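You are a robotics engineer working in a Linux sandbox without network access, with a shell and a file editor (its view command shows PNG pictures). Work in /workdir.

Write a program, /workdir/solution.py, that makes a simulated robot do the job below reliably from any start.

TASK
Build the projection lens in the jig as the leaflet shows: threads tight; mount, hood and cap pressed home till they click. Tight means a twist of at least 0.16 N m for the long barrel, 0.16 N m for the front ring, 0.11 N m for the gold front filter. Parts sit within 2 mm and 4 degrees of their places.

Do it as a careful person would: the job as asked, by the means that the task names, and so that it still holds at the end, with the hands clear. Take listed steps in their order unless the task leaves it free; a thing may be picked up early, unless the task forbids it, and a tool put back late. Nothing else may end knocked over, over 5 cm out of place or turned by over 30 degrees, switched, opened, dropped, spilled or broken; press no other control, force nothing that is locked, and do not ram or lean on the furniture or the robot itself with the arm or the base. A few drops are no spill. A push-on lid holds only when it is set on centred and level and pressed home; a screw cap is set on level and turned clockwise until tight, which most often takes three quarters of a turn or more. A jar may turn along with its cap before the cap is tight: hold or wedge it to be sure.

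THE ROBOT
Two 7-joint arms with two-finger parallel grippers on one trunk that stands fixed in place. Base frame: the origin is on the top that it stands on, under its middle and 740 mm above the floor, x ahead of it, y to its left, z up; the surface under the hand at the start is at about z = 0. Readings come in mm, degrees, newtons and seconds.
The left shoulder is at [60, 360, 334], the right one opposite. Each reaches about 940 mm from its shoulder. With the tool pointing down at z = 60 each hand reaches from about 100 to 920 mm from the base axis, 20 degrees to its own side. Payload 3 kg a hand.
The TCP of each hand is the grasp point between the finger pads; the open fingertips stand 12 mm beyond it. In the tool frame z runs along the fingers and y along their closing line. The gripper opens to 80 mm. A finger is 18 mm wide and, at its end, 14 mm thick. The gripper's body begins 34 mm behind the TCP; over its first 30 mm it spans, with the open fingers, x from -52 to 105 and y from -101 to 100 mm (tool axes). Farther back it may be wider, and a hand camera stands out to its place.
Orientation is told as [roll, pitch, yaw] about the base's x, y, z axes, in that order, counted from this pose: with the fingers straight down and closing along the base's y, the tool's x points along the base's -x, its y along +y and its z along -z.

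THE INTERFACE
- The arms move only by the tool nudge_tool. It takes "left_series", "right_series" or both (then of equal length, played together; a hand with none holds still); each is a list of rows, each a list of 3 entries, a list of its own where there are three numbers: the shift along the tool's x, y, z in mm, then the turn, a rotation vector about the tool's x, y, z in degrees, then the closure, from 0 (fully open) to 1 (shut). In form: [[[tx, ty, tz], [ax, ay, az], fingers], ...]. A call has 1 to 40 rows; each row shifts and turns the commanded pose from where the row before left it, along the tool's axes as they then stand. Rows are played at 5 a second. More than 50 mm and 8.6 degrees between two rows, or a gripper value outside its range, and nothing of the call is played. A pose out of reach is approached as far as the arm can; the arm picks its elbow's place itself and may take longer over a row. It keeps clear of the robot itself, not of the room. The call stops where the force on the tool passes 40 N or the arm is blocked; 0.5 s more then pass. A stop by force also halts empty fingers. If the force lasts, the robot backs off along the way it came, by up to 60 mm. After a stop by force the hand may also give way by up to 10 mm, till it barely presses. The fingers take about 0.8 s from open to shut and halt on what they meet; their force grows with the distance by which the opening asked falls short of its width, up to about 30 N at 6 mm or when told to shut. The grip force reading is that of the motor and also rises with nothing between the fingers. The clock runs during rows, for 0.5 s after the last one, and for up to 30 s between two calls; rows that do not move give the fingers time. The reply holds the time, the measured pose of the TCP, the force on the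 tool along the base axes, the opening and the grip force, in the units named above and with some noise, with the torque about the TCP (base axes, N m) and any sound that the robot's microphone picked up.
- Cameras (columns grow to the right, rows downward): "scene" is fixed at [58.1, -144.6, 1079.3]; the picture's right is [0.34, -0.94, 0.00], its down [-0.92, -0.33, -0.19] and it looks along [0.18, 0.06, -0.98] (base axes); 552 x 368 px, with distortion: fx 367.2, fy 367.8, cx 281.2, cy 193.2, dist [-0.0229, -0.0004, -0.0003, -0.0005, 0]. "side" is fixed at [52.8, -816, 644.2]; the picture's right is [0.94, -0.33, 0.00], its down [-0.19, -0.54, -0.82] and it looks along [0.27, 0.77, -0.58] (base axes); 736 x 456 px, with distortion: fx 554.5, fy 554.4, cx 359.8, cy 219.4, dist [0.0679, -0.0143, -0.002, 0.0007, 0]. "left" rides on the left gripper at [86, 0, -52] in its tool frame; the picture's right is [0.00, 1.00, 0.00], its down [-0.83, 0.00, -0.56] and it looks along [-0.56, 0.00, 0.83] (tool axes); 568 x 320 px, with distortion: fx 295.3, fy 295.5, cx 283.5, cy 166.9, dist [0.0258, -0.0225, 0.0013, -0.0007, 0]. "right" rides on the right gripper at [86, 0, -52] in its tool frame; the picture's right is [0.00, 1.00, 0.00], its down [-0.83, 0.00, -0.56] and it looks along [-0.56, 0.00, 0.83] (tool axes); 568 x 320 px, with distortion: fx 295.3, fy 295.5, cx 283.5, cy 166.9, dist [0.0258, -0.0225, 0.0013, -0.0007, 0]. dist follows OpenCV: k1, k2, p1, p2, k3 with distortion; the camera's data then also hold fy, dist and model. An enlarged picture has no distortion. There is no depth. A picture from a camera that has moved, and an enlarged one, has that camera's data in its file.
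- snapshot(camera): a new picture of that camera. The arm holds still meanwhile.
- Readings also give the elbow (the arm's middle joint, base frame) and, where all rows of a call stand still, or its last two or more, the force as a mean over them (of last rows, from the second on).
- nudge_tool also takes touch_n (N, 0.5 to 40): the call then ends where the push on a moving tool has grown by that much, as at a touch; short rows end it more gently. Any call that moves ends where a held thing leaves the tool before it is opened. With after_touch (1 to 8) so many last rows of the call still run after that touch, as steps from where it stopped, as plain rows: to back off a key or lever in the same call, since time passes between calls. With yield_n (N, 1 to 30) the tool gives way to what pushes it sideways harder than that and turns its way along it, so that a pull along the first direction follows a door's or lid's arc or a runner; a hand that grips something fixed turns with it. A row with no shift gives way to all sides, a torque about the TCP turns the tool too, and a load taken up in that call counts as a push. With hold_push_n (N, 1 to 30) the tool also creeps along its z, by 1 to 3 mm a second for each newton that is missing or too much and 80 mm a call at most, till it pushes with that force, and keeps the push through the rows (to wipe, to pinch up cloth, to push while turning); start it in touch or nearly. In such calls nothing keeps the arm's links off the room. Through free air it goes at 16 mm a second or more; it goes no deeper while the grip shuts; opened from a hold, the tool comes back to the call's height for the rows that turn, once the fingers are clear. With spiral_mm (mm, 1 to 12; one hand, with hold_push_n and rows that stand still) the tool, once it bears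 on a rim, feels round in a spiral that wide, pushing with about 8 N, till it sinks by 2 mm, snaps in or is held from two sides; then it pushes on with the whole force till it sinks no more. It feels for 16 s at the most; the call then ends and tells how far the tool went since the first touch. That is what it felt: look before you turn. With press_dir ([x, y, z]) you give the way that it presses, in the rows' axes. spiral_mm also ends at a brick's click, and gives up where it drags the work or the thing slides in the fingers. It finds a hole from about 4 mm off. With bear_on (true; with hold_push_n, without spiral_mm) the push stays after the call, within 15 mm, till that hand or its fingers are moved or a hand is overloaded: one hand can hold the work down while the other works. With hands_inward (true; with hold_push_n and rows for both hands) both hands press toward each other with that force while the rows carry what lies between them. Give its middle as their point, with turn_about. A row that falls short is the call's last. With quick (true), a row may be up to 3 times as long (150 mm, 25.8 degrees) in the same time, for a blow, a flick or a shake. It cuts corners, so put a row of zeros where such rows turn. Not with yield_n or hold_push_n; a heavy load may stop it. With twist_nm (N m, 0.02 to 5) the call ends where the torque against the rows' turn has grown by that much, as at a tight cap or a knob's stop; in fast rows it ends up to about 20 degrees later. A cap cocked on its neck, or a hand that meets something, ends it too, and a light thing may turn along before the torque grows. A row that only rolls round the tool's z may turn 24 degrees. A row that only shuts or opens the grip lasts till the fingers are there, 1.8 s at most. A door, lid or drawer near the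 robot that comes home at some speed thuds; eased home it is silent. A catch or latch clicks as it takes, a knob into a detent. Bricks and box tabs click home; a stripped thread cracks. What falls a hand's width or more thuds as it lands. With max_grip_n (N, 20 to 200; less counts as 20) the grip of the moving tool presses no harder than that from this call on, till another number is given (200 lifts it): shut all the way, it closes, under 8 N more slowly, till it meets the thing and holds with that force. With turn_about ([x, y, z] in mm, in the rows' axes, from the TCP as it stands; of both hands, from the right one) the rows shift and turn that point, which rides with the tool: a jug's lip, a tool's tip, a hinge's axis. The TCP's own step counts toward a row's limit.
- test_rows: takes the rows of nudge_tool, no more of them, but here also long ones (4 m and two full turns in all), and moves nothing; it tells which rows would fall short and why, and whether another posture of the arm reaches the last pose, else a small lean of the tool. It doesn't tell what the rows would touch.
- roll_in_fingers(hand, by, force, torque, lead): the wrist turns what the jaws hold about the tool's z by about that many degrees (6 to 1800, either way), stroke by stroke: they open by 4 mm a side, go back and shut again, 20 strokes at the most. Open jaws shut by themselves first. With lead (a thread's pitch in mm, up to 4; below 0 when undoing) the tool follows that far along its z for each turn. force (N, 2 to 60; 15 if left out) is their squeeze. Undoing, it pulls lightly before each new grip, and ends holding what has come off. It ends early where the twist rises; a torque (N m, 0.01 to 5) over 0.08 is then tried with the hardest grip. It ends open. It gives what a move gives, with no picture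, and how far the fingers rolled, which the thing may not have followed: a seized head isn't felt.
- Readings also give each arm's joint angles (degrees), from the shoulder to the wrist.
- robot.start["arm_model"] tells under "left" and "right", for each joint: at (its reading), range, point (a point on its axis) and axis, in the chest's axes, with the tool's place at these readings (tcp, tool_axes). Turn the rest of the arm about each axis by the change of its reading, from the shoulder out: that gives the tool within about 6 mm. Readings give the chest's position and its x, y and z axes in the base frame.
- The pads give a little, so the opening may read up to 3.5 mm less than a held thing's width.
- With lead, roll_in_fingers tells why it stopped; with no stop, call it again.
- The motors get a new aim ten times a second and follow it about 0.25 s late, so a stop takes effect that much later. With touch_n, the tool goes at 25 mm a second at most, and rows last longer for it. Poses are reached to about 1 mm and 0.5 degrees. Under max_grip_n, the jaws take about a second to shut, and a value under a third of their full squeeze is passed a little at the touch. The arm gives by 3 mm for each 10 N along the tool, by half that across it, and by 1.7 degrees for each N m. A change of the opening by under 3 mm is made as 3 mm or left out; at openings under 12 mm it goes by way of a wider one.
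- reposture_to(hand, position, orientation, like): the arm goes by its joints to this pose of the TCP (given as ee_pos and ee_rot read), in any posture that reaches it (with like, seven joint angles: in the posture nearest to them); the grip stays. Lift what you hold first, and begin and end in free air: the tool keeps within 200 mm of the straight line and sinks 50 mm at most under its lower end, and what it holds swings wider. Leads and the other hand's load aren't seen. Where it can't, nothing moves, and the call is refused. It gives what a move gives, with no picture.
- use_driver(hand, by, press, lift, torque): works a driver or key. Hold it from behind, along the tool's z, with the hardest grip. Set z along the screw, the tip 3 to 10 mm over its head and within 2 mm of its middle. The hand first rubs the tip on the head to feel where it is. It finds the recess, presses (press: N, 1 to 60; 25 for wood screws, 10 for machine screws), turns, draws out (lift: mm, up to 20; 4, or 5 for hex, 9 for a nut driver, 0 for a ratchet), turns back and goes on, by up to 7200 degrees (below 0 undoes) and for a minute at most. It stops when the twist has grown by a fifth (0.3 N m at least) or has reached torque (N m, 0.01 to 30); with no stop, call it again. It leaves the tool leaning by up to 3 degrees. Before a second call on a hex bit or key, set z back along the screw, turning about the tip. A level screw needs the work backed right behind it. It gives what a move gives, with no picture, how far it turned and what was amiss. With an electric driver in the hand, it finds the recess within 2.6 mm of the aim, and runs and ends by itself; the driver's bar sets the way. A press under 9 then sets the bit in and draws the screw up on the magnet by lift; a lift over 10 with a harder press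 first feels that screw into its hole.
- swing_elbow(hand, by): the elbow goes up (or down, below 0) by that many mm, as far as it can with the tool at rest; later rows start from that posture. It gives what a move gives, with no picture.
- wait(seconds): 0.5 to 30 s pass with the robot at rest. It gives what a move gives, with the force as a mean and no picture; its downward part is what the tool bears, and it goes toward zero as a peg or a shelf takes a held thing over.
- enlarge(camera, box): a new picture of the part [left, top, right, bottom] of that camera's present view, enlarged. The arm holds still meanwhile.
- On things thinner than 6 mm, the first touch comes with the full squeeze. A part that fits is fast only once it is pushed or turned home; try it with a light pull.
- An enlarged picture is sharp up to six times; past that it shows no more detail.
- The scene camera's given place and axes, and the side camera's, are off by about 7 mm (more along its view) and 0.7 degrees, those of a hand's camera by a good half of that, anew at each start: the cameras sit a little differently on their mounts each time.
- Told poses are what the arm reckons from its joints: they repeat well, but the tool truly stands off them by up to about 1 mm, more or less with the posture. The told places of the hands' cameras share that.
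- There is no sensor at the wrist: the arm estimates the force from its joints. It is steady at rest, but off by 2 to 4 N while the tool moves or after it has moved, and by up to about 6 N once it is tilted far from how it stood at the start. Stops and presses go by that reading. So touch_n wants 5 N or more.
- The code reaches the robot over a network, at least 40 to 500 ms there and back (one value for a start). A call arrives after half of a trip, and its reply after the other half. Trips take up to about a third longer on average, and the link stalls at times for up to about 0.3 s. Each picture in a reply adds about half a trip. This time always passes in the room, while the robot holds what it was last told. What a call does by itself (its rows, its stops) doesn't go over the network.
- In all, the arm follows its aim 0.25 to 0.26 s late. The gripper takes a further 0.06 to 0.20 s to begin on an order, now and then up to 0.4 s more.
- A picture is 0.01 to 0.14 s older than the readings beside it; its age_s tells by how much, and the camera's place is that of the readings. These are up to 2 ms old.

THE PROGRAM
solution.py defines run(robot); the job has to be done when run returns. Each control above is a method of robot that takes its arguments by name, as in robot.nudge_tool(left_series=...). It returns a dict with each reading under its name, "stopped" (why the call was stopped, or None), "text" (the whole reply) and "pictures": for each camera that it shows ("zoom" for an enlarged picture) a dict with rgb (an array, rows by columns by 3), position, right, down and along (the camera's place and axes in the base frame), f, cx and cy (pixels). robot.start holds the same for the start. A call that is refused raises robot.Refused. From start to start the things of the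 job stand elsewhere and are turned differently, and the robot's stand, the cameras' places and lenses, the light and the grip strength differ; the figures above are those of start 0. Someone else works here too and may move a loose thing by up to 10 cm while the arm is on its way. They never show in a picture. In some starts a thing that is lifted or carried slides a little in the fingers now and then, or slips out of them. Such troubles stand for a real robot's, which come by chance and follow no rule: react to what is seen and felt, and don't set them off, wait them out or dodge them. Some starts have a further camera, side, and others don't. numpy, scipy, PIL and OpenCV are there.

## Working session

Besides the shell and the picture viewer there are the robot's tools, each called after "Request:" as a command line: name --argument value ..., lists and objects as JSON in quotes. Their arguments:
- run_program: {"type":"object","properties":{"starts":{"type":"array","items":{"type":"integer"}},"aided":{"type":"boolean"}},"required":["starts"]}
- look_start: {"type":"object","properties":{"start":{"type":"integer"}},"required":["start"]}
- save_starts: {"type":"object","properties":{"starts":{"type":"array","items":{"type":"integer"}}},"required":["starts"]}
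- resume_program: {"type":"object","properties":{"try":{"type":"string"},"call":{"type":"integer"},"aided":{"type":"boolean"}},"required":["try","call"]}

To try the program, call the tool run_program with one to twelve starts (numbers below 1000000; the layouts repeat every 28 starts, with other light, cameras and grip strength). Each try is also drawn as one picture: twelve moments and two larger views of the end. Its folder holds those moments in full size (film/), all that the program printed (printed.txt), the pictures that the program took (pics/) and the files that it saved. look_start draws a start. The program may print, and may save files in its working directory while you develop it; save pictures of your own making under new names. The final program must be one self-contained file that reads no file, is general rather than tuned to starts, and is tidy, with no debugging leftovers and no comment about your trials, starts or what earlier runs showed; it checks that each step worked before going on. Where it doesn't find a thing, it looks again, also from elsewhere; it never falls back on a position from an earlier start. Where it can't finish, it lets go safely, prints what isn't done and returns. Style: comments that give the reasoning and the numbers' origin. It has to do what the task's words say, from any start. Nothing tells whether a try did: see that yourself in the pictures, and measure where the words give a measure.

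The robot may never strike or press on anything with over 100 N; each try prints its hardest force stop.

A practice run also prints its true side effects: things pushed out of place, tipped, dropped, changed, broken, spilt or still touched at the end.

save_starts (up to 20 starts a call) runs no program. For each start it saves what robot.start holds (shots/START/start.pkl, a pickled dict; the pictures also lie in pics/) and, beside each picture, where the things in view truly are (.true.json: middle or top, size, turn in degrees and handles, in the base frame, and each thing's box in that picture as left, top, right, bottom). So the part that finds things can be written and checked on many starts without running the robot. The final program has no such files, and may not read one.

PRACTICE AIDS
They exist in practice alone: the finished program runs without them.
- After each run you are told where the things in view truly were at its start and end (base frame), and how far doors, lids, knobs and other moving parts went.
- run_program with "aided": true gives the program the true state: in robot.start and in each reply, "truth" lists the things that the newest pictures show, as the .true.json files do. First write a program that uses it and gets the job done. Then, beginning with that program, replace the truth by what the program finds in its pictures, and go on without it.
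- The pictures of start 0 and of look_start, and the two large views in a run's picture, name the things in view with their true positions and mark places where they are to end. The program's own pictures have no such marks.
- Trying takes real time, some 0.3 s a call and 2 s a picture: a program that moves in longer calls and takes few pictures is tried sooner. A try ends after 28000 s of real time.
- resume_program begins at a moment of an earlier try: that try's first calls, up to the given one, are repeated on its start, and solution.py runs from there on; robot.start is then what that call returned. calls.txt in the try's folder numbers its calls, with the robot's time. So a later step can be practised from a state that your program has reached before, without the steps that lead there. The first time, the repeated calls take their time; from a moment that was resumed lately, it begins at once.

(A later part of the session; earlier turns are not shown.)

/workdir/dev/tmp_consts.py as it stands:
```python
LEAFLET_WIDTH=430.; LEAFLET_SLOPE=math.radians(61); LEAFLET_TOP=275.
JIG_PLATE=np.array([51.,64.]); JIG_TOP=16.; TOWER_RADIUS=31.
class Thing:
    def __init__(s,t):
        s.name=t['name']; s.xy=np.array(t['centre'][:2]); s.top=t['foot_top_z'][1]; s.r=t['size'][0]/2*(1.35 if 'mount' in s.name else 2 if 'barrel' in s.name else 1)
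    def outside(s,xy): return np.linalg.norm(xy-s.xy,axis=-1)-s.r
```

```bash
cd /workdir; ls; ls dev; cat dev/p0_head.py dev/p1_parts.py
```

```text
__pycache__
cal.pkl
dev
e33.npy
old
pics
runs
shots
solution.py
start0
t10.py
t11.py
t6.py
t7.py
t8.py
t9.py
base0.py
hard.txt
mk.sh
off.py
p0_head.py
p1_parts.py
p2_motion.py
p3_vision.py
p4_survey.py
sheet.py
shots.py
tmp_consts.py
vis0.py
x_a.py
x_b.py
x_b0.py
x_c.py
x_common.py
x_d.py
x_e.py
x_f.py
x_g.py
x_g0.py
x_h.py
x_i.py
x_s.py
"""Builds the projection lens in its jig, in the order that the leaflet shows.

The hand cameras find the parts, the jig and the leaflet, and each camera is calibrated on the jig. Every part
is looked at again just before it is gripped, lowered by touch, and measured once it is in place. Clicks are
counted by ear and threads are tightened by torque. Units are mm, degrees, N and N m, in the base frame.
"""

import dataclasses
import functools
import itertools
import math

import cv2
import numpy as np
from scipy import ndimage
from scipy.optimize import least_squares
from scipy.spatial.transform import Rotation

# --------------------------------------------------------------------------- the things of the job

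# Sizes and colours are measured in calibrated close-ups. A colour is told against the blue mat beside it, so
# that light and colour cast drop out: log brightness, log red over green, log blue over green.
BLACK, SILVER, WHITE = (-0.60, 0.30, -0.20), (0.48, 0.30, -0.21), (0.58, 0.32, -0.25)
GOLD, RED, ORANGE = (0.0, 0.53, -1.02), (-0.18, 1.19, -0.27), (0.0, 0.86, -0.91)
GREEN, BLUE = (-0.18, -0.42, -0.75), (-0.09, -0.11, 0.36)
PURPLE_GLASS, BLUE_GLASS = (-0.05, 0.45, 0.26), (-0.08, 0.11, 0.16)
TEAL_GLASS, GREY_GLASS = (-0.05, -0.09, -0.16), (-0.27, 0.23, 0.01)
SHADE, DEEP_SHADE = (-0.35, 0.05, -0.02), (-0.95, 0.06, -0.03)      # the mat, seen through a ring


@dataclasses.dataclass(frozen=True)
class Part:
    """Heights count from the part's foot as it stands on the table, which is also how it goes into the lens."""
    name: str
    joint: str          # how it is put on: stack, slide, screw or click
    radius: float
    height: float
    grip: float         # height of the TCP; the fingertips then stay clear of whatever the part sits on
    width: float        # what the jaws read on it
    seat: float         # height of its foot in the finished lens
    travel: float       # how far above that it first comes to rest: on its thread or on its catch
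    rims: tuple         # radius and height of the circles that show as edges from above
    paint: tuple        # radius, height and colour of circles on its faces


def cell(name, seat, colour, glass):
    return Part(name, "stack", 20, 16.5, 16.5, 39.2, seat, 0, ((20, 16), (17.5, 16.4), (16.8, 15.6), (13.8, 11.6)),
                ((18.4, 16.4, colour), (8, 12, glass)))


def spacer(seat):
    return Part("spacer ring", "stack", 20, 14.5, 16.5, 39.2, seat, 0, ((19.9, 14), (17.6, 14.4), (13.8, 9.5)),
                ((18.4, 14.4, SILVER), (3, 9, SHADE)))


MOUNT = Part("square mount", "click", 20, 20, 19, 39.2, 10, 1.3, ((19.2, 19.2), (16.8, 19.4), (12.8, 14.6)),
             ((18.2, 19.8, SILVER), (7, 15, GREY_GLASS), (24.5, 5, SILVER)))
BARREL = Part("long barrel", "screw", 27, 95, 80, 46.6, 17.5, 3, ((23.3, 94.5), (17.5, 94.5)), ((20.5, 95, BLACK),))
FILTER = Part("gold front filter", "screw", 26, 14, 17.5, 50.9, 116, 1.7, ((25.6, 13), (21, 13)),
              ((23.3, 13.5, GOLD), (15, 13, PURPLE_GLASS)))
HOOD = Part("lens hood", "click", 29.5, 28, 22, 58.5, 120, 1.5, ((29.2, 27.8), (26.3, 27.2)),
            ((27.8, 28, BLACK), (8, 0, DEEP_SHADE)))
CAP = Part("white cap", "click", 29, 15, 18, 57.2, 142, 1.3, ((28.8, 14), (22.8, 14.5)), ((26, 14.8, WHITE), (15, 14.5, WHITE)))

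# The leaflet's steps 2 to 17. Each cell and spacer has a spigot that sinks 4.5 mm into the one below.
STEPS = (
    MOUNT,
    cell("gold cell", 25.5, GOLD, PURPLE_GLASS),
    spacer(37.5),
    cell("red cell", 47.5, RED, BLUE_GLASS),
    Part("aperture stop", "stack", 20, 14.5, 16.5, 39.2, 59.5, 0, ((20, 14), (17.2, 13.6), (7, 9.1)),
         ((18.4, 14.4, BLACK), (11, 9, BLACK))),
    cell("green cell", 69.5, GREEN, PURPLE_GLASS),
    spacer(81.5),
    cell("blue cell", 91.5, BLUE, TEAL_GLASS),
    BARREL,
    Part("aperture ring", "slide", 27.5, 16, 15, 53.2, 27, 0, ((26.8, 15.8), (23.8, 15.1)), ((25.3, 15.8, SILVER), (8, 0, SHADE))),
    Part("orange trim ring", "slide", 27.5, 11, 14, 53.2, 43, 0, ((26.8, 11.2), (23.7, 10.8)), ((25.2, 11, ORANGE), (8, 0, SHADE))),
    Part("focus ring", "slide", 28, 44, 38, 55.3, 54, 0, ((27.6, 43.4), (23.8, 42.6)), ((25.7, 43.5, BLACK), (8, 10, DEEP_SHADE))),
    Part("front ring", "screw", 27.5, 21, 18, 53.8, 99, 3, ((26.8, 20.9), (23.5, 20.3), (17.8, 16.2)),
         ((25.3, 21, BLACK), (20, 16.3, BLACK))),
    FILTER,
    HOOD,
    CAP,
)

# The barrel on its side rests on the flange and on the far end of the tube, so its axis dips toward that end.
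LYING_BARREL = dataclasses.replace(BARREL, height=54, grip=25, rims=(), paint=())
TUBE_RADIUS, FLANGE_LENGTH, BAND_LENGTH, BARREL_DIP = 23.7, 9.5, 12.0, 2.0
MOUNT_HALF, MOUNT_PLATE = 27.0, 5.0

JIG_PLATE = np.array([54.0, 64.0])                  # half sizes
PLATE_TOP, FRAME_TOP = 10.4, 16.4
FRAME_OUTER, FRAME_INNER = 35.3, 27.3               # half sizes of the pale frame round the pocket
TOWER_RADIUS = 31.0
LEAFLET_WIDTH, LEAFLET_TOP, LEAFLET_SLOPE = 420.0, 275.0, math.radians(61)
```

```bash
cd /workdir; cat dev/p2_motion.py
```

```text
# --------------------------------------------------------------------------- poses

# A pose is (x, y, z, yaw, lean). The lean is a turn about the fingers' closing line; a positive
# one raises the camera, and at 34 degrees the camera looks straight down.
FINGERS_DOWN = np.diag([-1.0, 1.0, -1.0])
CAMERA_AT = np.array([86.0, 0.0, -52.0])
CAMERA_TILT = 34.2
TIP = 12.0                      # the fingertips stand this far beyond the TCP


class Trouble(Exception):
    """A step that did not go as it should."""


def unit(degrees):
    return np.array([math.cos(math.radians(degrees)), math.sin(math.radians(degrees))])


def bearing(v):
    return math.degrees(math.atan2(v[1], v[0]))


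def wrap(degrees, period=360.0):
    return (degrees + period / 2) % period - period / 2


def tool_axes(pose):
    angles = np.asarray(pose)[..., [4, 3]]
    return Rotation.from_euler("yz", angles, degrees=True).as_matrix() @ FINGERS_DOWN


def shifted(pose, by):
    out = np.array(pose, float)
    out[:len(by)] += by
    return out


def backed(pose, mm):
    """The pose drawn back along the fingers."""
    return shifted(pose, -mm * tool_axes(pose)[:, 2])


def raised(pose, z):
    return np.r_[pose[:2], z, pose[3:]]


def between(a, b, mm, degrees):
    """Poses from a (left out) to b, at most so far apart."""
    n = max(1, math.ceil(np.linalg.norm(b[:3] - a[:3]) / mm), math.ceil(np.linalg.norm(b[3:] - a[3:]) / degrees))
    return [a + (b - a) * (i + 1) / n for i in range(n)]


def densified(poses, mm, degrees):
    return [p for a, b in zip(poses, poses[1:]) for p in between(a, b, mm, degrees)]


# --------------------------------------------------------------------------- the room

def box_points(xs, ys, zs, step):
    """Points on the faces of a box."""
    axes = [np.linspace(lo, hi, max(2, math.ceil(abs(hi - lo) / step) + 1)) for lo, hi in (xs, ys, zs)]
    grid = np.stack(np.meshgrid(*axes, indexing="ij"), -1).reshape(-1, 3)
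    return grid[((grid == [xs[0], ys[0], zs[0]]) | (grid == [xs[1], ys[1], zs[1]])).any(1)]


# The palm and the camera fill the span that the robot's description gives for the gripper's body.
PALM = np.vstack([box_points((-45, 45), (-101, 101), (-34, -44), 18), box_points((-52, 52), (-101, 101), (-45, -105), 30),
                  box_points((45, 106), (-24, 24), (-34, -80), 22)])


def finger_points(opening):
    """A finger is 18 mm wide and 14 mm thick at its end; it thickens toward the palm."""
    one = np.vstack([box_points((-9, 9), (0, 14), (TIP, -10), 9), box_points((-11, 11), (0, 26), (-16, -34), 13)])
    one[:, 1] += opening / 2
    return np.vstack([one, one * [1, -1, 1]])


def solid_distance(across, up):
    """Distance to a solid, given the distances outside its outline and above its top."""
    return np.hypot(np.maximum(across, 0), np.maximum(up, 0)) + np.minimum(np.maximum(across, up), 0)


class Room:
    """What the arms must keep clear of. The robot itself only keeps clear of its own body."""

    def __init__(self):
        self.wall = None            # x of the table's far edge
        self.leaflet = None         # x, y of the middle of its foot, and its yaw
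        self.jig = None             # x, y and yaw
        self.tower = 0.0            # top of what stands in the jig
        self.things = []

    def distance(self, points, without=()):
        """Distance from each point to the nearest thing that stands on the table."""
        xy, z = points[..., :2], points[..., 2]
        d = self.wall - xy[..., 0]
        local = (xy - self.leaflet[:2]) @ np.array([unit(self.leaflet[2]), unit(self.leaflet[2] + 90)]).T
        face = np.maximum(z * math.cos(LEAFLET_SLOPE) - local[..., 0] * math.sin(LEAFLET_SLOPE), z - LEAFLET_TOP)
        d = np.minimum(d, solid_distance(abs(local[..., 1]) - LEAFLET_WIDTH / 2 - 5, face))
        if "jig" not in without:
            local = abs((xy - self.jig[:2]) @ np.array([unit(self.jig[2]), unit(self.jig[2] + 90)]).T) - JIG_PLATE
            d = np.minimum(d, solid_distance(local.max(-1), z - FRAME_TOP))
            d = np.minimum(d, solid_distance(np.linalg.norm(xy - self.jig[:2], axis=-1) - TOWER_RADIUS, z - self.tower))
        for thing in self.things:
            if thing not in without:
                d = np.minimum(d, solid_distance(thing.outside(xy), z - thing.top))
        return d

    def clearance(self, arm, poses, opening, load=None, without=()):
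        """Least room around the hand, the wrist and the load (points in the tool's frame) over these poses."""
        poses = np.atleast_2d(poses)
        axes = tool_axes(poses)
        local = np.vstack([PALM, finger_points(opening)] + ([] if load is None else [load]))
        points = poses[:, None, :3] + local @ axes.transpose(0, 2, 1)
        room = self.distance(points, without).min()
        # The wrist, as balls: its last joint lies 207 mm behind the TCP and 88 mm toward the shoulder.
        along = axes[:, :, 2]
        inward = np.r_[arm.base, 334.0] - poses[:, :3]
        inward -= along * (inward * along).sum(1, keepdims=True)
        inward /= np.linalg.norm(inward, axis=1, keepdims=True)
        side = np.cross(along, inward)
        balls = np.stack([poses[:, :3] - back * along + off * inward + out * side for back, off, out in
                          ((135, 0, 0), (207, 0, 0), (207, 88, 0), (207, 88, 60), (207, 88, -60))], 1)
        room = min(room, self.distance(balls, without).min() - 58, balls[..., 2].min() - 58)
        # Low grasps bring the palm within a few mm of the table on purpose; only contact counts there.
        return -1.0 if points[:, :len(PALM), 2].min() < 1.0 else room


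# --------------------------------------------------------------------------- one arm

class Arm:
    """Keeps track of the commanded pose and turns poses into rows."""

    def __init__(self, robot, name):
        self.robot, self.name = robot, name
        self.side = 1 if name == "left" else -1
        self.base = np.array(robot.start["arm_model"][name]["point"][0][:2]) + robot.start["chest position"][:2]
        self.opening = 80.0
        self.lens = np.zeros(6)     # how the camera truly sits on its mount; see Picture
        self.aim, self.aim_axes = np.zeros(5), FINGERS_DOWN
        self.note(robot.start, lost=True)

    def note(self, reply, lost=False):
        """Take in a reply. After a stop or a push the commanded pose is only known to be near the measured one."""
        self.reply = reply
        self.at = np.array(reply[self.name + "_ee_pos"], float)
        self.axes = Rotation.from_euler("xyz", reply[self.name + "_ee_rot"], degrees=True).as_matrix() @ FINGERS_DOWN
        self.force = np.array(reply[self.name + "_ft_force"], float)
        self.width = reply[self.name + "_grip_width"]
        if lost:
            self.follow(1.0)
            self.readings = 0
        return reply

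    def follow(self, share):
        """Move the belief about the commanded pose by that share toward the measured pose."""
        turn = Rotation.from_matrix(self.axes @ self.aim_axes.T).as_rotvec()
        self.aim_axes = axes = Rotation.from_rotvec(share * turn).as_matrix() @ self.aim_axes
        yaw = self.aim[3] + wrap(bearing(axes[:, 1]) - 90 - self.aim[3])
        lean = math.degrees(math.atan2(axes[2, 0], -axes[2, 2]))
        self.aim = np.r_[self.aim[:3] + share * (self.at - self.aim[:3]), yaw, lean]

    def rows(self, poses, start=None):
        at, axes = (self.aim[:3], self.aim_axes) if start is None else (start[:3], tool_axes(start))
        rows = []
        for pose in poses:
            new = tool_axes(pose)
            turn = Rotation.from_matrix(axes.T @ new).as_rotvec(degrees=True)
            rows.append([(axes.T @ (pose[:3] - at)).tolist(), turn.tolist(), 1 - self.opening / 80])
            at, axes = pose[:3], new
        return rows

    def play(self, poses, **options):
        """One row for each pose. Tells whether all were played to their end."""
        for i in range(0, len(poses), 40):
            part = poses[i:i + 40]
            reply = self.robot.nudge_tool(**{self.name + "_series": self.rows(part)}, **options)
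            self.aim, self.aim_axes = np.array(part[-1], float), tool_axes(part[-1])
            cut = bool(reply["stopped"]) or "out of reach" in reply["text"]
            self.note(reply, lost=cut or "hold_push_n" in options or "yield_n" in options)
            if cut:
                return False
        return True

    def line(self, *poses, step=30.0):
        """Straight moves through free air, step mm a row. Rows are relative and a push leaves the commanded pose
        up to 10 mm beyond the measured one, so each such move also serves to find out where the command stands."""
        done = self.play(densified([self.aim, *poses], step, 7.0))
        if done:
            self.readings = 1 if np.linalg.norm(self.at - self.aim[:3]) > 1.5 else self.readings + 1
            self.follow(1 / min(self.readings, 3))
        return done

    def feel(self, pose, touch=6.0):
        """Go slowly toward the pose; tells whether something was touched on the way."""
        return not self.play(between(self.aim, pose, 3.0, 3.0), touch_n=touch)

    def push(self, newtons, rows=6, **options):
        self.play([self.aim] * rows, hold_push_n=newtons, **options)

    def grip(self, opening, **options):
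        self.opening = float(np.clip(opening, 0, 80))
        self.play([self.aim] * 2, **options)

    def rest(self, seconds=0.5):
        return self.note(self.robot.wait(seconds=seconds))

    def reaches(self, poses, start=None):
        """Whether the robot can take the hand through these poses without meeting itself or a joint's end."""
        rows = self.rows(poses, start)
        return len(rows) <= 40 and "every row is in reach" in self.robot.test_rows(**{self.name + "_series": rows})["text"]

    def yaw_near(self, xy, yaw):
        """The same yaw, wound to the middle of the last joint's range, and how far off that middle it is.
        The joint runs 164 degrees either way from a yaw 45 degrees inward of the arm's own bearing."""
        middle = bearing(np.asarray(xy) - self.base) - 45 * self.side
        return middle + wrap(yaw - middle), abs(wrap(yaw - middle))

    def swing(self, a, b):
        """Poses from a to b on an arc around the arm's base, which a straight line might cut."""
        def polar(p):
            return np.r_[np.linalg.norm(p[:2] - self.base), bearing(p[:2] - self.base), p[2:]]
        n = max(1, math.ceil(np.linalg.norm(b[:2] - a[:2]) / 120), math.ceil(abs(b[3] - a[3]) / 90))
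        steps = [polar(a) + (polar(b) - polar(a)) * (i + 1) / n for i in range(n)]
        return [np.r_[self.base + s[0] * unit(s[1]), s[2:]] for s in steps]

    def ways(self, a, b):
        """Ways from a to b, the plainest first: higher and higher, turning on the way, before or after it."""
        def roomy(p, z):
            # The elbow folds up fully when the hand is within about 300 mm of the base.
            out = p[:2] - self.base
            return np.r_[self.base + out * max(1, 340 / np.linalg.norm(out)), z, p[3:]]
        low = max(a[2], b[2])
        for z in [low] + [z for z in (110, 160, 220, 290, 360) if z > low + 20]:
            up, over = roomy(a, z), roomy(b, z)
            yield [up] + self.swing(up, over) + [b]
            if abs(a[3] - b[3]) + abs(a[4] - b[4]) > 20:
                hub = (up + over) / 2
                hub[0] = max(hub[0], 340)
                before, after = np.r_[hub[:3], a[3:]], np.r_[hub[:3], b[3:]]
                yield [up] + self.swing(up, before) + self.swing(before, after) + self.swing(after, over) + [b]
```

```bash
cd /workdir; cat dev/p3_vision.py
```

```text
# --------------------------------------------------------------------------- pictures

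class Picture:
    """An enlarged picture (these have no distortion) and the camera that took it."""

    def __init__(self, data, lens, screens=()):
        self.rgb = data["rgb"].astype(np.float32)
        self.size = np.array(self.rgb.shape[1::-1])
        self.f, self.centre = data["f"], np.array([data["cx"], data["cy"]])
        self.told_place = np.array(data["position"], float)
        self.told_axes = Rotation.from_matrix(np.array([data["right"], data["down"], data["along"]], float).T).as_matrix()
        self.slopes = {}
        self.correct(lens)
        self.clear = np.ones(self.rgb.shape[:2], np.uint8)      # where nothing screens the view
        for screen in screens:
            cv2.fillConvexPoly(self.clear, cv2.convexHull(self.pixel(screen).astype(np.int32)), 0)

    def correct(self, lens):
        """lens: the camera's shift (mm) and turn (degrees) from its told place, in its own axes."""
        self.place = self.told_place + self.told_axes @ lens[:3]
        self.axes = self.told_axes @ Rotation.from_rotvec(lens[3:], degrees=True).as_matrix()

    def pixel(self, points):
        q = (np.asarray(points, float) - self.place) @ self.axes
        return self.centre + self.f * q[..., :2] / np.maximum(q[..., 2:], 1.0)

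    def on_plane(self, pixels, z):
        flat = (np.asarray(pixels, float) - self.centre) / self.f
        ray = np.concatenate([flat, np.ones(flat.shape[:-1] + (1,))], -1) @ self.axes.T
        return self.place + ray * (z - self.place[2]) / np.minimum(ray[..., 2:], -1e-3)

    def scale(self, point):
        """Pixels per mm at that point."""
        return self.f / max(1.0, (np.asarray(point) - self.place) @ self.axes[:, 2])

    def shows(self, pixels):
        """Which of these pixels lie in the picture and are not screened."""
        inside = np.clip(pixels, 2, self.size - 3)
        return (inside == pixels).all(-1) & (self.clear[inside[..., 1].astype(int), inside[..., 0].astype(int)] > 0)

    def sample(self, pixels, image=None):
        image = self.rgb if image is None else image
        flat = pixels.reshape(-1, 2).astype(np.float32)
        rows = np.resize(flat, (math.ceil(len(flat) / 1024), 1024, 2))
        values = cv2.remap(image, rows, None, cv2.INTER_LINEAR, borderMode=cv2.BORDER_REPLICATE)
        return values.reshape(-1, *image.shape[2:])[:len(flat)].reshape(pixels.shape[:-1] + image.shape[2:])

    def tone(self):
        """Colours on a log scale, on which shade and colour cast only add a constant."""
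        return np.log(cv2.GaussianBlur(self.rgb, (0, 0), 0.8) + 12)

    def mat(self):
        """Which pixels have about the hue of the blue mat. It is the commonest bluish hue in any view of the table."""
        hue = self.tone[..., [0, 2]] - self.tone[..., [1]]
        bluish = hue[..., 1] - hue[..., 0] > 0.22
        return np.linalg.norm(hue - np.median(hue[bluish], 0), axis=-1) < 0.12 if bluish.any() else bluish

    def foreign(self):
        """How unlike the mat around it each pixel is, in hue or brightness. Above 1 it is not the mat."""
        weight = cv2.GaussianBlur(self.mat.astype(np.float32), (0, 0), 14)
        off = self.tone - cv2.GaussianBlur(self.tone * self.mat[..., None], (0, 0), 14) / (weight[..., None] + 1e-6)
        bright = off.mean(-1)
        unlike = np.hypot(np.linalg.norm(off - bright[..., None], axis=-1) / 0.11, bright / 0.55)
        return np.where(weight > 0.03, np.minimum(unlike, 3), 3).astype(np.float32)

    def mat_tone(self):
        return np.median(self.tone[self.mat], 0) if self.mat.any() else np.zeros(3)

    def colour(self, points):
        """The colour at these points, in the terms of the table of parts; NaN where they are not seen."""
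        pixels = self.pixel(points)
        tone = self.sample(pixels, self.tone) - self.mat_tone
        colour = np.concatenate([tone.mean(-1, keepdims=True), tone[..., [0, 2]] - tone[..., [1]]], -1)
        return np.where(self.shows(pixels)[..., None], colour, np.nan)

    def slope(self, points, tangents, blur):
        """Change of each colour across the edges through these points; zero outside the picture. It is taken
        on a log scale, so that shade and colour cast matter little, and times the blur, so that a step reads
        alike at any blur."""
        if blur not in self.slopes:
            smooth = cv2.GaussianBlur(np.log(self.rgb + 25), (0, 0), blur)
            self.slopes[blur] = [cv2.Sobel(smooth, cv2.CV_32F, *order) * (blur / 8) for order in ((1, 0), (0, 1))]
        pixels = self.pixel(points)
        along = self.pixel(points + 0.1 * tangents) - pixels
        along /= np.linalg.norm(along, axis=-1, keepdims=True) + 1e-9
        across, down = (self.sample(pixels, image) for image in self.slopes[blur])
        return (across * along[..., 1:] - down * along[..., :1]) * self.shows(pixels)[..., None]

    def edge(self, points, tangents, blur):
        """From 0 toward 1: how clearly an edge runs there. It levels off, so that no glint outweighs a faint rim."""
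        strength = np.linalg.norm(self.slope(points, tangents, blur), axis=-1)
        return strength / (strength + 0.04)


def climb(score, start, steps, spans=1, rounds=8):
    """The best parameters near start, on a lattice of these steps that reaches so many of them either way.
    score takes many sets of parameters at once."""
    spans = np.broadcast_to(spans, len(start)).astype(int) * (np.array(steps) != 0)
    moves = np.stack(np.meshgrid(*(np.arange(-span, span + 1) for span in spans)), -1).reshape(-1, len(start))
    moves = moves[np.argsort(np.linalg.norm(moves, axis=1))] * steps
    for _ in range(rounds):
        scores = score(start + moves)
        start = start + moves[scores.argmax()]
        if scores.argmax() == 0:
            break
    return start, scores.max()


def circle(radius, z, count):
    """Points and tangents of a circle around the z axis."""
    angle = np.arange(count) * 2 * math.pi / count
    out = np.stack([np.cos(angle), np.sin(angle), 0 * angle], 1)
    return radius * out + [0, 0, z], np.cross([0, 0, 1.0], out)


def square(half, z, count):
    """Points and tangents on the four sides of a square, short of its corners, and their outward normals."""
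    out = np.repeat([[1.0, 0, 0], [0, 1, 0], [-1, 0, 0], [0, -1, 0]], count, 0)
    tangents = np.cross([0, 0, 1.0], out)
    return half * (out + np.tile(np.linspace(-0.8, 0.8, count), 4)[:, None] * tangents) + [0, 0, z], tangents, out


def about_z(degrees):
    return Rotation.from_euler("z", np.asarray(degrees, float)[..., None], degrees=True).as_matrix()
```

```bash
cd /workdir; cat dev/p4_survey.py; cat dev/t11.py dev/off.py
```

```text
# --------------------------------------------------------------------------- fitting shapes to a picture

def carried(points, poses):
    """Points of a shape at each of many poses (x, y, z, yaw)."""
    return points @ about_z(poses[:, 3]).transpose(0, 2, 1) + poses[:, None, :3]


def edge_score(picture, points, tangents, blur):
    def score(poses):
        return picture.edge(carried(points, poses), carried(tangents, poses * [0, 0, 0, 1]), blur).mean(1)
    return score


def unlikeness(colours, wanted):
    """0 for the wanted colour, 1 for another or none. Brightness counts less, since metal and shade vary it."""
    off = np.linalg.norm((colours - wanted) / [1.3, 0.45, 0.45], axis=-1)
    return np.minimum(np.nan_to_num(off, nan=1.0), 1.0)


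def outline(part, eye):
    """The edges that a camera sees on a part; eye is the camera's place in the part's own axes."""
    if part is LYING_BARREL:
        half, axis = BARREL.height / 2, np.array([0, 0, part.grip])
        facing = math.atan2(eye[2] - axis[2], eye[1])
        grazing = math.acos(min(1.0, TUBE_RADIUS / math.hypot(eye[1], eye[2] - axis[2])))
        along, arc = np.linspace(FLANGE_LENGTH - half, half, 24), facing + np.linspace(-1.1, 1.1, 16)
        pieces = [(along, TUBE_RADIUS, np.full(24, facing + side * grazing), True) for side in (-1, 1)]
        pieces += [(np.full(16, at), radius, arc, False) for at, radius in
                   ((-half, BARREL.radius), (half - BAND_LENGTH, TUBE_RADIUS), (half, TUBE_RADIUS))]
        dip = Rotation.from_euler("y", BARREL_DIP, degrees=True).as_matrix()
        points = np.vstack([np.c_[at, r * np.cos(angle), r * np.sin(angle)] for at, r, angle, _ in pieces])
        tangents = np.vstack([np.tile([1.0, 0, 0], (len(at), 1)) if straight else np.c_[0 * at, -np.sin(angle), np.cos(angle)]
                              for at, _, angle, straight in pieces])
        return points @ dip.T + axis, tangents @ dip.T
    shapes = [circle(radius, z, 48) for radius, z in part.rims]
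    if part is MOUNT:
        shapes.append(square(MOUNT_HALF, MOUNT_PLATE, 24)[:2])
    return tuple(map(np.vstack, zip(*shapes)))


def patches(part):
    """Points on a part's faces, and their colours."""
    if part is LYING_BARREL:
        def strip(alongs):
            return np.array([(u, v, part.grip + math.sqrt(TUBE_RADIUS ** 2 - v * v)) for u in alongs for v in (-14, -7, 0, 7, 14)])
        return [(strip((-42, -30, -18)), BLACK), (strip((0, 15, 29)), BLACK), (strip((39, 44)), SILVER)]
    return [(circle(radius, z, 24)[0], colour) for radius, z, colour in part.paint]


def fit(picture, part, near, reach, turn=180.0):
    """The pose (x, y, z, yaw) of a part, at most reach mm and turn degrees from near, and how clear its edges are."""
    pose = np.array(near, float)
    turns = part is LYING_BARREL or part is MOUNT
    if part is LYING_BARREL and turn > 10:
        # Edges alone cannot tell its ends apart; the black tube and the silver band can.
        def painted(poses):
            return -sum(unlikeness(picture.colour(carried(points, poses)), colour).mean(1) for points, colour in patches(part))
        pose = climb(painted, pose, (5, 5, 0, 10), (reach // 5, reach // 5, 0, turn // 10), rounds=1)[0]
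        reach = turn = 6
    points, tangents = outline(part, (picture.place - pose[:3]) @ about_z(pose[3]))
    blur = round(min(4.0, max(1.0, 0.8 * picture.scale(pose[:3]))))
    rough = edge_score(picture, points[::2], tangents[::2], blur)
    pose = climb(rough, pose, (1.3, 1.3, 0, 0), math.ceil(reach / 1.3), rounds=1)[0]
    if turns:
        pose = climb(rough, pose, (1, 1, 0, 2), (1, 1, 0, math.ceil(min(turn, 45) / 2)), rounds=2)[0]
    for blur, step in ((max(1.0, blur / 2), 0.45), (1.0, 0.15), (1.0, 0.06)):
        pose, score = climb(edge_score(picture, points, tangents, blur), pose, np.array([1, 1, 0, 2 * turns]) * step)
    return pose, score


def misfit(picture, part, pose, score):
    """How badly a fitted part agrees with the picture, by its edges and its colours. A true one has well under 1."""
    colours = [unlikeness(picture.colour(carried(points, pose[None])[0]), colour) for points, colour in patches(part)]
    return (1 - score) + 1.5 * np.mean([np.median(off) for off in colours])


def fit_jig(picture, near):
    """The jig's pose in this one picture, from both rims of the pale frame round its pocket."""
    outer, inner = square(FRAME_OUTER, 0, 14), square(FRAME_INNER, 0, 14)
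    points, tangents, walls = (np.vstack([a, sign * b]) for a, b, sign in zip(outer, inner, (1, -1, -1)))
    # Where the camera sees a wall of the frame, the pale patch ends at that wall's foot, else at its top.
    facing = (((picture.place - near[:3]) @ about_z(near[3]) - points) * walls).sum(1) > 0
    points[:, 2] = np.where(facing, PLATE_TOP, FRAME_TOP)

    def paler_inside(blur):
        def score(poses):
            step = picture.slope(carried(points, poses), carried(tangents, poses * [0, 0, 0, 1]), blur)[..., 0]
            return (step / (abs(step) + 0.04)).mean(1)
        return score

    pose = climb(paler_inside(4), near, (1.5, 1.5, 0, 3), (10, 10, 0, 1), rounds=1)[0]
    for blur, step in ((4, 1.2), (2, 0.4), (1.2, 0.15), (1.2, 0.05)):
        pose, score = climb(paler_inside(blur), pose, np.array([1, 1, 1.5, 1]) * step)
    return pose, score


def calibrate(pictures, near):
    """How the camera sits on the hand (see Picture) and where the jig stands as this arm reckons, from views of
    the jig from several sides: only the true mounting makes them all agree. Also the remaining error, in mm."""
    fits = [(picture, *fit_jig(picture, near)) for picture in pictures]
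    views = [(picture, (pose[:3] + [0, 0, FRAME_TOP] - picture.place) @ picture.axes, np.r_[unit(pose[3]), 0] @ picture.axes)
             for picture, pose, score in fits if score > 0.4]
    if len(views) < 4:
        return np.zeros(6), near, math.inf

    def errors(guess):
        lens, jig, scale = guess[:6], guess[6:10], guess[10]
        found = [0.02 * lens[:3], 0.2 * lens[3:], [30 * scale]]        # all are known to be small
        for picture, place, side in views:
            picture.correct(lens)
            off = (jig[:3] + [0, 0, FRAME_TOP] - picture.place) @ picture.axes - place * (1 + scale)
            ray = place / np.linalg.norm(place)
            found += [off - 0.6 * ray * (off @ ray), [0.7 * wrap(bearing(picture.axes @ side) - jig[3])]]  # depth is vaguer
        return np.concatenate(found)

    best = least_squares(errors, np.r_[np.zeros(6), near, 0], loss="soft_l1", f_scale=0.5)
    return best.x[:6], best.x[6:10], math.sqrt(np.mean(best.fun ** 2))


# --------------------------------------------------------------------------- the table seen from above

STEP = 2.0                      # mm for each cell of the plan
PLAN = np.stack(np.meshgrid(np.arange(-100, 860, STEP), np.arange(-760, 761, STEP), indexing="ij"), -1)


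def plan_of(picture, z):
    """Which cells of the plan, at that height, the picture shows, and which of them are not mat."""
    pixels = picture.pixel(np.dstack([PLAN, np.full(PLAN.shape[:2], z)]))
    seen = picture.shows(pixels)
    return seen, seen & (picture.sample(pixels, picture.foreign) > 1)


def on_plan(plan, xy):
    cells = np.clip(np.rint((xy - PLAN[0, 0]) / STEP).astype(int), 0, np.array(plan.shape) - 1)
    return plan[cells[..., 0], cells[..., 1]]


def blobs(picture):
    """Middle and half width of each patch that stands out from the mat and is seen whole."""
    seen, solid = plan_of(picture, 10.0)
    solid = cv2.morphologyEx(solid.astype(np.uint8), cv2.MORPH_CLOSE, np.ones((3, 3))) > 0
    holes = ndimage.label(~solid)[0]
    solid |= np.bincount(holes.ravel())[holes] * STEP ** 2 < 3000       # the mat shows through the rings
    depth = cv2.GaussianBlur(ndimage.distance_transform_edt(solid | ~seen) * STEP, (0, 0), 1.5)
    in_view = ndimage.distance_transform_edt(seen) * STEP
    peaks = (depth == ndimage.maximum_filter(depth, 15)) & (depth > 8) & (depth < 70) & (in_view > depth + 6)
    found = []
    for half, xy in sorted(zip(depth[peaks], PLAN[peaks]), key=lambda peak: -peak[0]):
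        # Much of the ground round a loose thing is mat; that rules out the leaflet and the robot's own body.
        around = on_plan(seen & ~solid, xy + circle(1.45 * half + 10, 0, 48)[0][:, :2])
        if around.mean() > 0.45 and all(np.linalg.norm(xy - other) > max(42, 1.3 * size) for other, size in found):
            found.append((xy, half))
    return found


def furniture(overviews):
    """The table's corners, the leaflet's foot (x, y, z, yaw) and the rough pose of the jig, or None for the jig."""
    seen, solid = np.sum([plan_of(picture, 0.0) for picture in overviews], 0)
    share = np.where(seen > 0, solid / np.maximum(seen, 1), 0.5)
    pieces = ndimage.label(ndimage.binary_opening(share < 0.4, iterations=3))[0]
    table = np.percentile(PLAN[pieces == np.bincount(pieces.ravel())[1:].argmax() + 1], (0.3, 99.7), axis=0)

    def contrast(inside, outside):
        return lambda poses: (on_plan(share, carried(inside, poses)[..., :2]).mean(1)
                              - on_plan(share, carried(outside, poses)[..., :2]).mean(1))

    # The leaflet leans back, so only the strip at its foot lies where the plan shows it.
    foot = np.linspace(-1, 1, 41)[:, None] * [0, LEAFLET_WIDTH / 2 - 6, 0]
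    ends = np.array([[x, side * (LEAFLET_WIDTH / 2 + y), 0] for x in (6, 14) for y in (8, 16, 30, 45) for side in (-1, 1)])
    edge = contrast(foot + [7, 0, 0], np.vstack([foot - [7, 0, 0], ends]))
    leaflet = climb(edge, np.array([table[1, 0] - 200, 0, 0, 0]), (8, 12, 0, 2.5), (18, 30, 0, 5), rounds=1)[0]
    leaflet = climb(edge, leaflet, (2, 2, 0, 0.5), 3)[0]

    large = [xy for picture in overviews for xy, half in blobs(picture) if 0.8 < half / JIG_PLATE[0] < 1.2]
    if not large:
        return table, leaflet, None
    rim = square(1, 0, 14)[0]
    plate = contrast(rim * np.r_[JIG_PLATE - 5, 0], rim * np.r_[JIG_PLATE + 5, 0])
    return table, leaflet, climb(plate, np.r_[np.median(large, 0), 0, 0], (3, 3, 0, 3), (5, 5, 0, 30), rounds=1)[0]


class Thing:
    """A loose part on the table, or, with no part, a patch that fits none and is only kept clear of."""

    def __init__(self, part, pose):
        self.part, self.pose = part, pose
        self.top = part.height if part else LYING_BARREL.height

    def outside(self, xy):
        """How far these places lie outside its outline."""
        local = abs((xy - self.pose[:2]) @ about_z(self.pose[3])[:2, :2])
        if self.part is LYING_BARREL:
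            return (local - [BARREL.height / 2, BARREL.radius]).max(-1)
        if self.part is MOUNT:
            return local.max(-1) - MOUNT_HALF
        return np.linalg.norm(local, axis=-1) - (self.part.radius if self.part else TOWER_RADIUS)


def identify(sightings, parts):
    """The things on the table. sightings: a close-up, the middle and the half width of each patch."""
    shapes = {part.name: part for part in parts}.values()
    guesses = []
    for picture, xy, half in sightings:
        for part in itertools.chain(shapes, [LYING_BARREL] * (BARREL in parts)):
            if -9 < half - part.radius < 14:
                # A patch's middle is that of the outline, which lies at half the part's height.
                middle = picture.on_plane(picture.pixel([*xy, 10.0]), part.height / 2)
                pose, score = fit(picture, part, np.r_[middle[:2], 0, 0], 45 if part is LYING_BARREL else 10)
                guesses.append((misfit(picture, part, pose, score), Thing(part, pose)))
    things, wanted = [], [part.name for part in parts]
    for cost, thing in sorted(guesses, key=lambda guess: guess[0]):
        if cost < MISFIT and thing.part.name in wanted and all(other.outside(thing.pose[:2]) > 10 for other in things):
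            things.append(thing)
            wanted.remove(thing.part.name)
    for _, xy, _ in sightings:
        if all(thing.outside(xy) > 0.6 * thing.top for thing in things):
            things.append(Thing(None, np.r_[xy, 0, 0]))
    return things
MISFIT=1.0
import pickle,json,glob,numpy as np,cv2,sys,time,os
os.chdir('/workdir')
for f in ('p0_head.py','p1_parts.py' if os.path.exists('dev/p1_parts.py') else 'tmp_consts.py','p2_motion.py','p3_vision.py','p4_survey.py'): exec(compile(open('dev/'+f).read(),f,'exec'))
def load(s): return pickle.load(open(f'runs/039_start{s}/survey.pkl','rb'))
def pic(d,lens=np.zeros(6)): return Picture(d['data'],lens,d['fingers'])
def sheet(ims,cols,size=None,name='pics/a.png'):
    ims=[cv2.resize(np.ascontiguousarray(i).astype(np.uint8),size,interpolation=cv2.INTER_AREA) if size else i.astype(np.uint8) for i in ims]
    while len(ims)%cols: ims.append(ims[0]*0)
    cv2.imwrite(name,np.vstack([np.hstack(ims[i:i+cols]) for i in range(0,len(ims),cols)])[...,::-1])cat: dev/t11.py: No such file or directory
```

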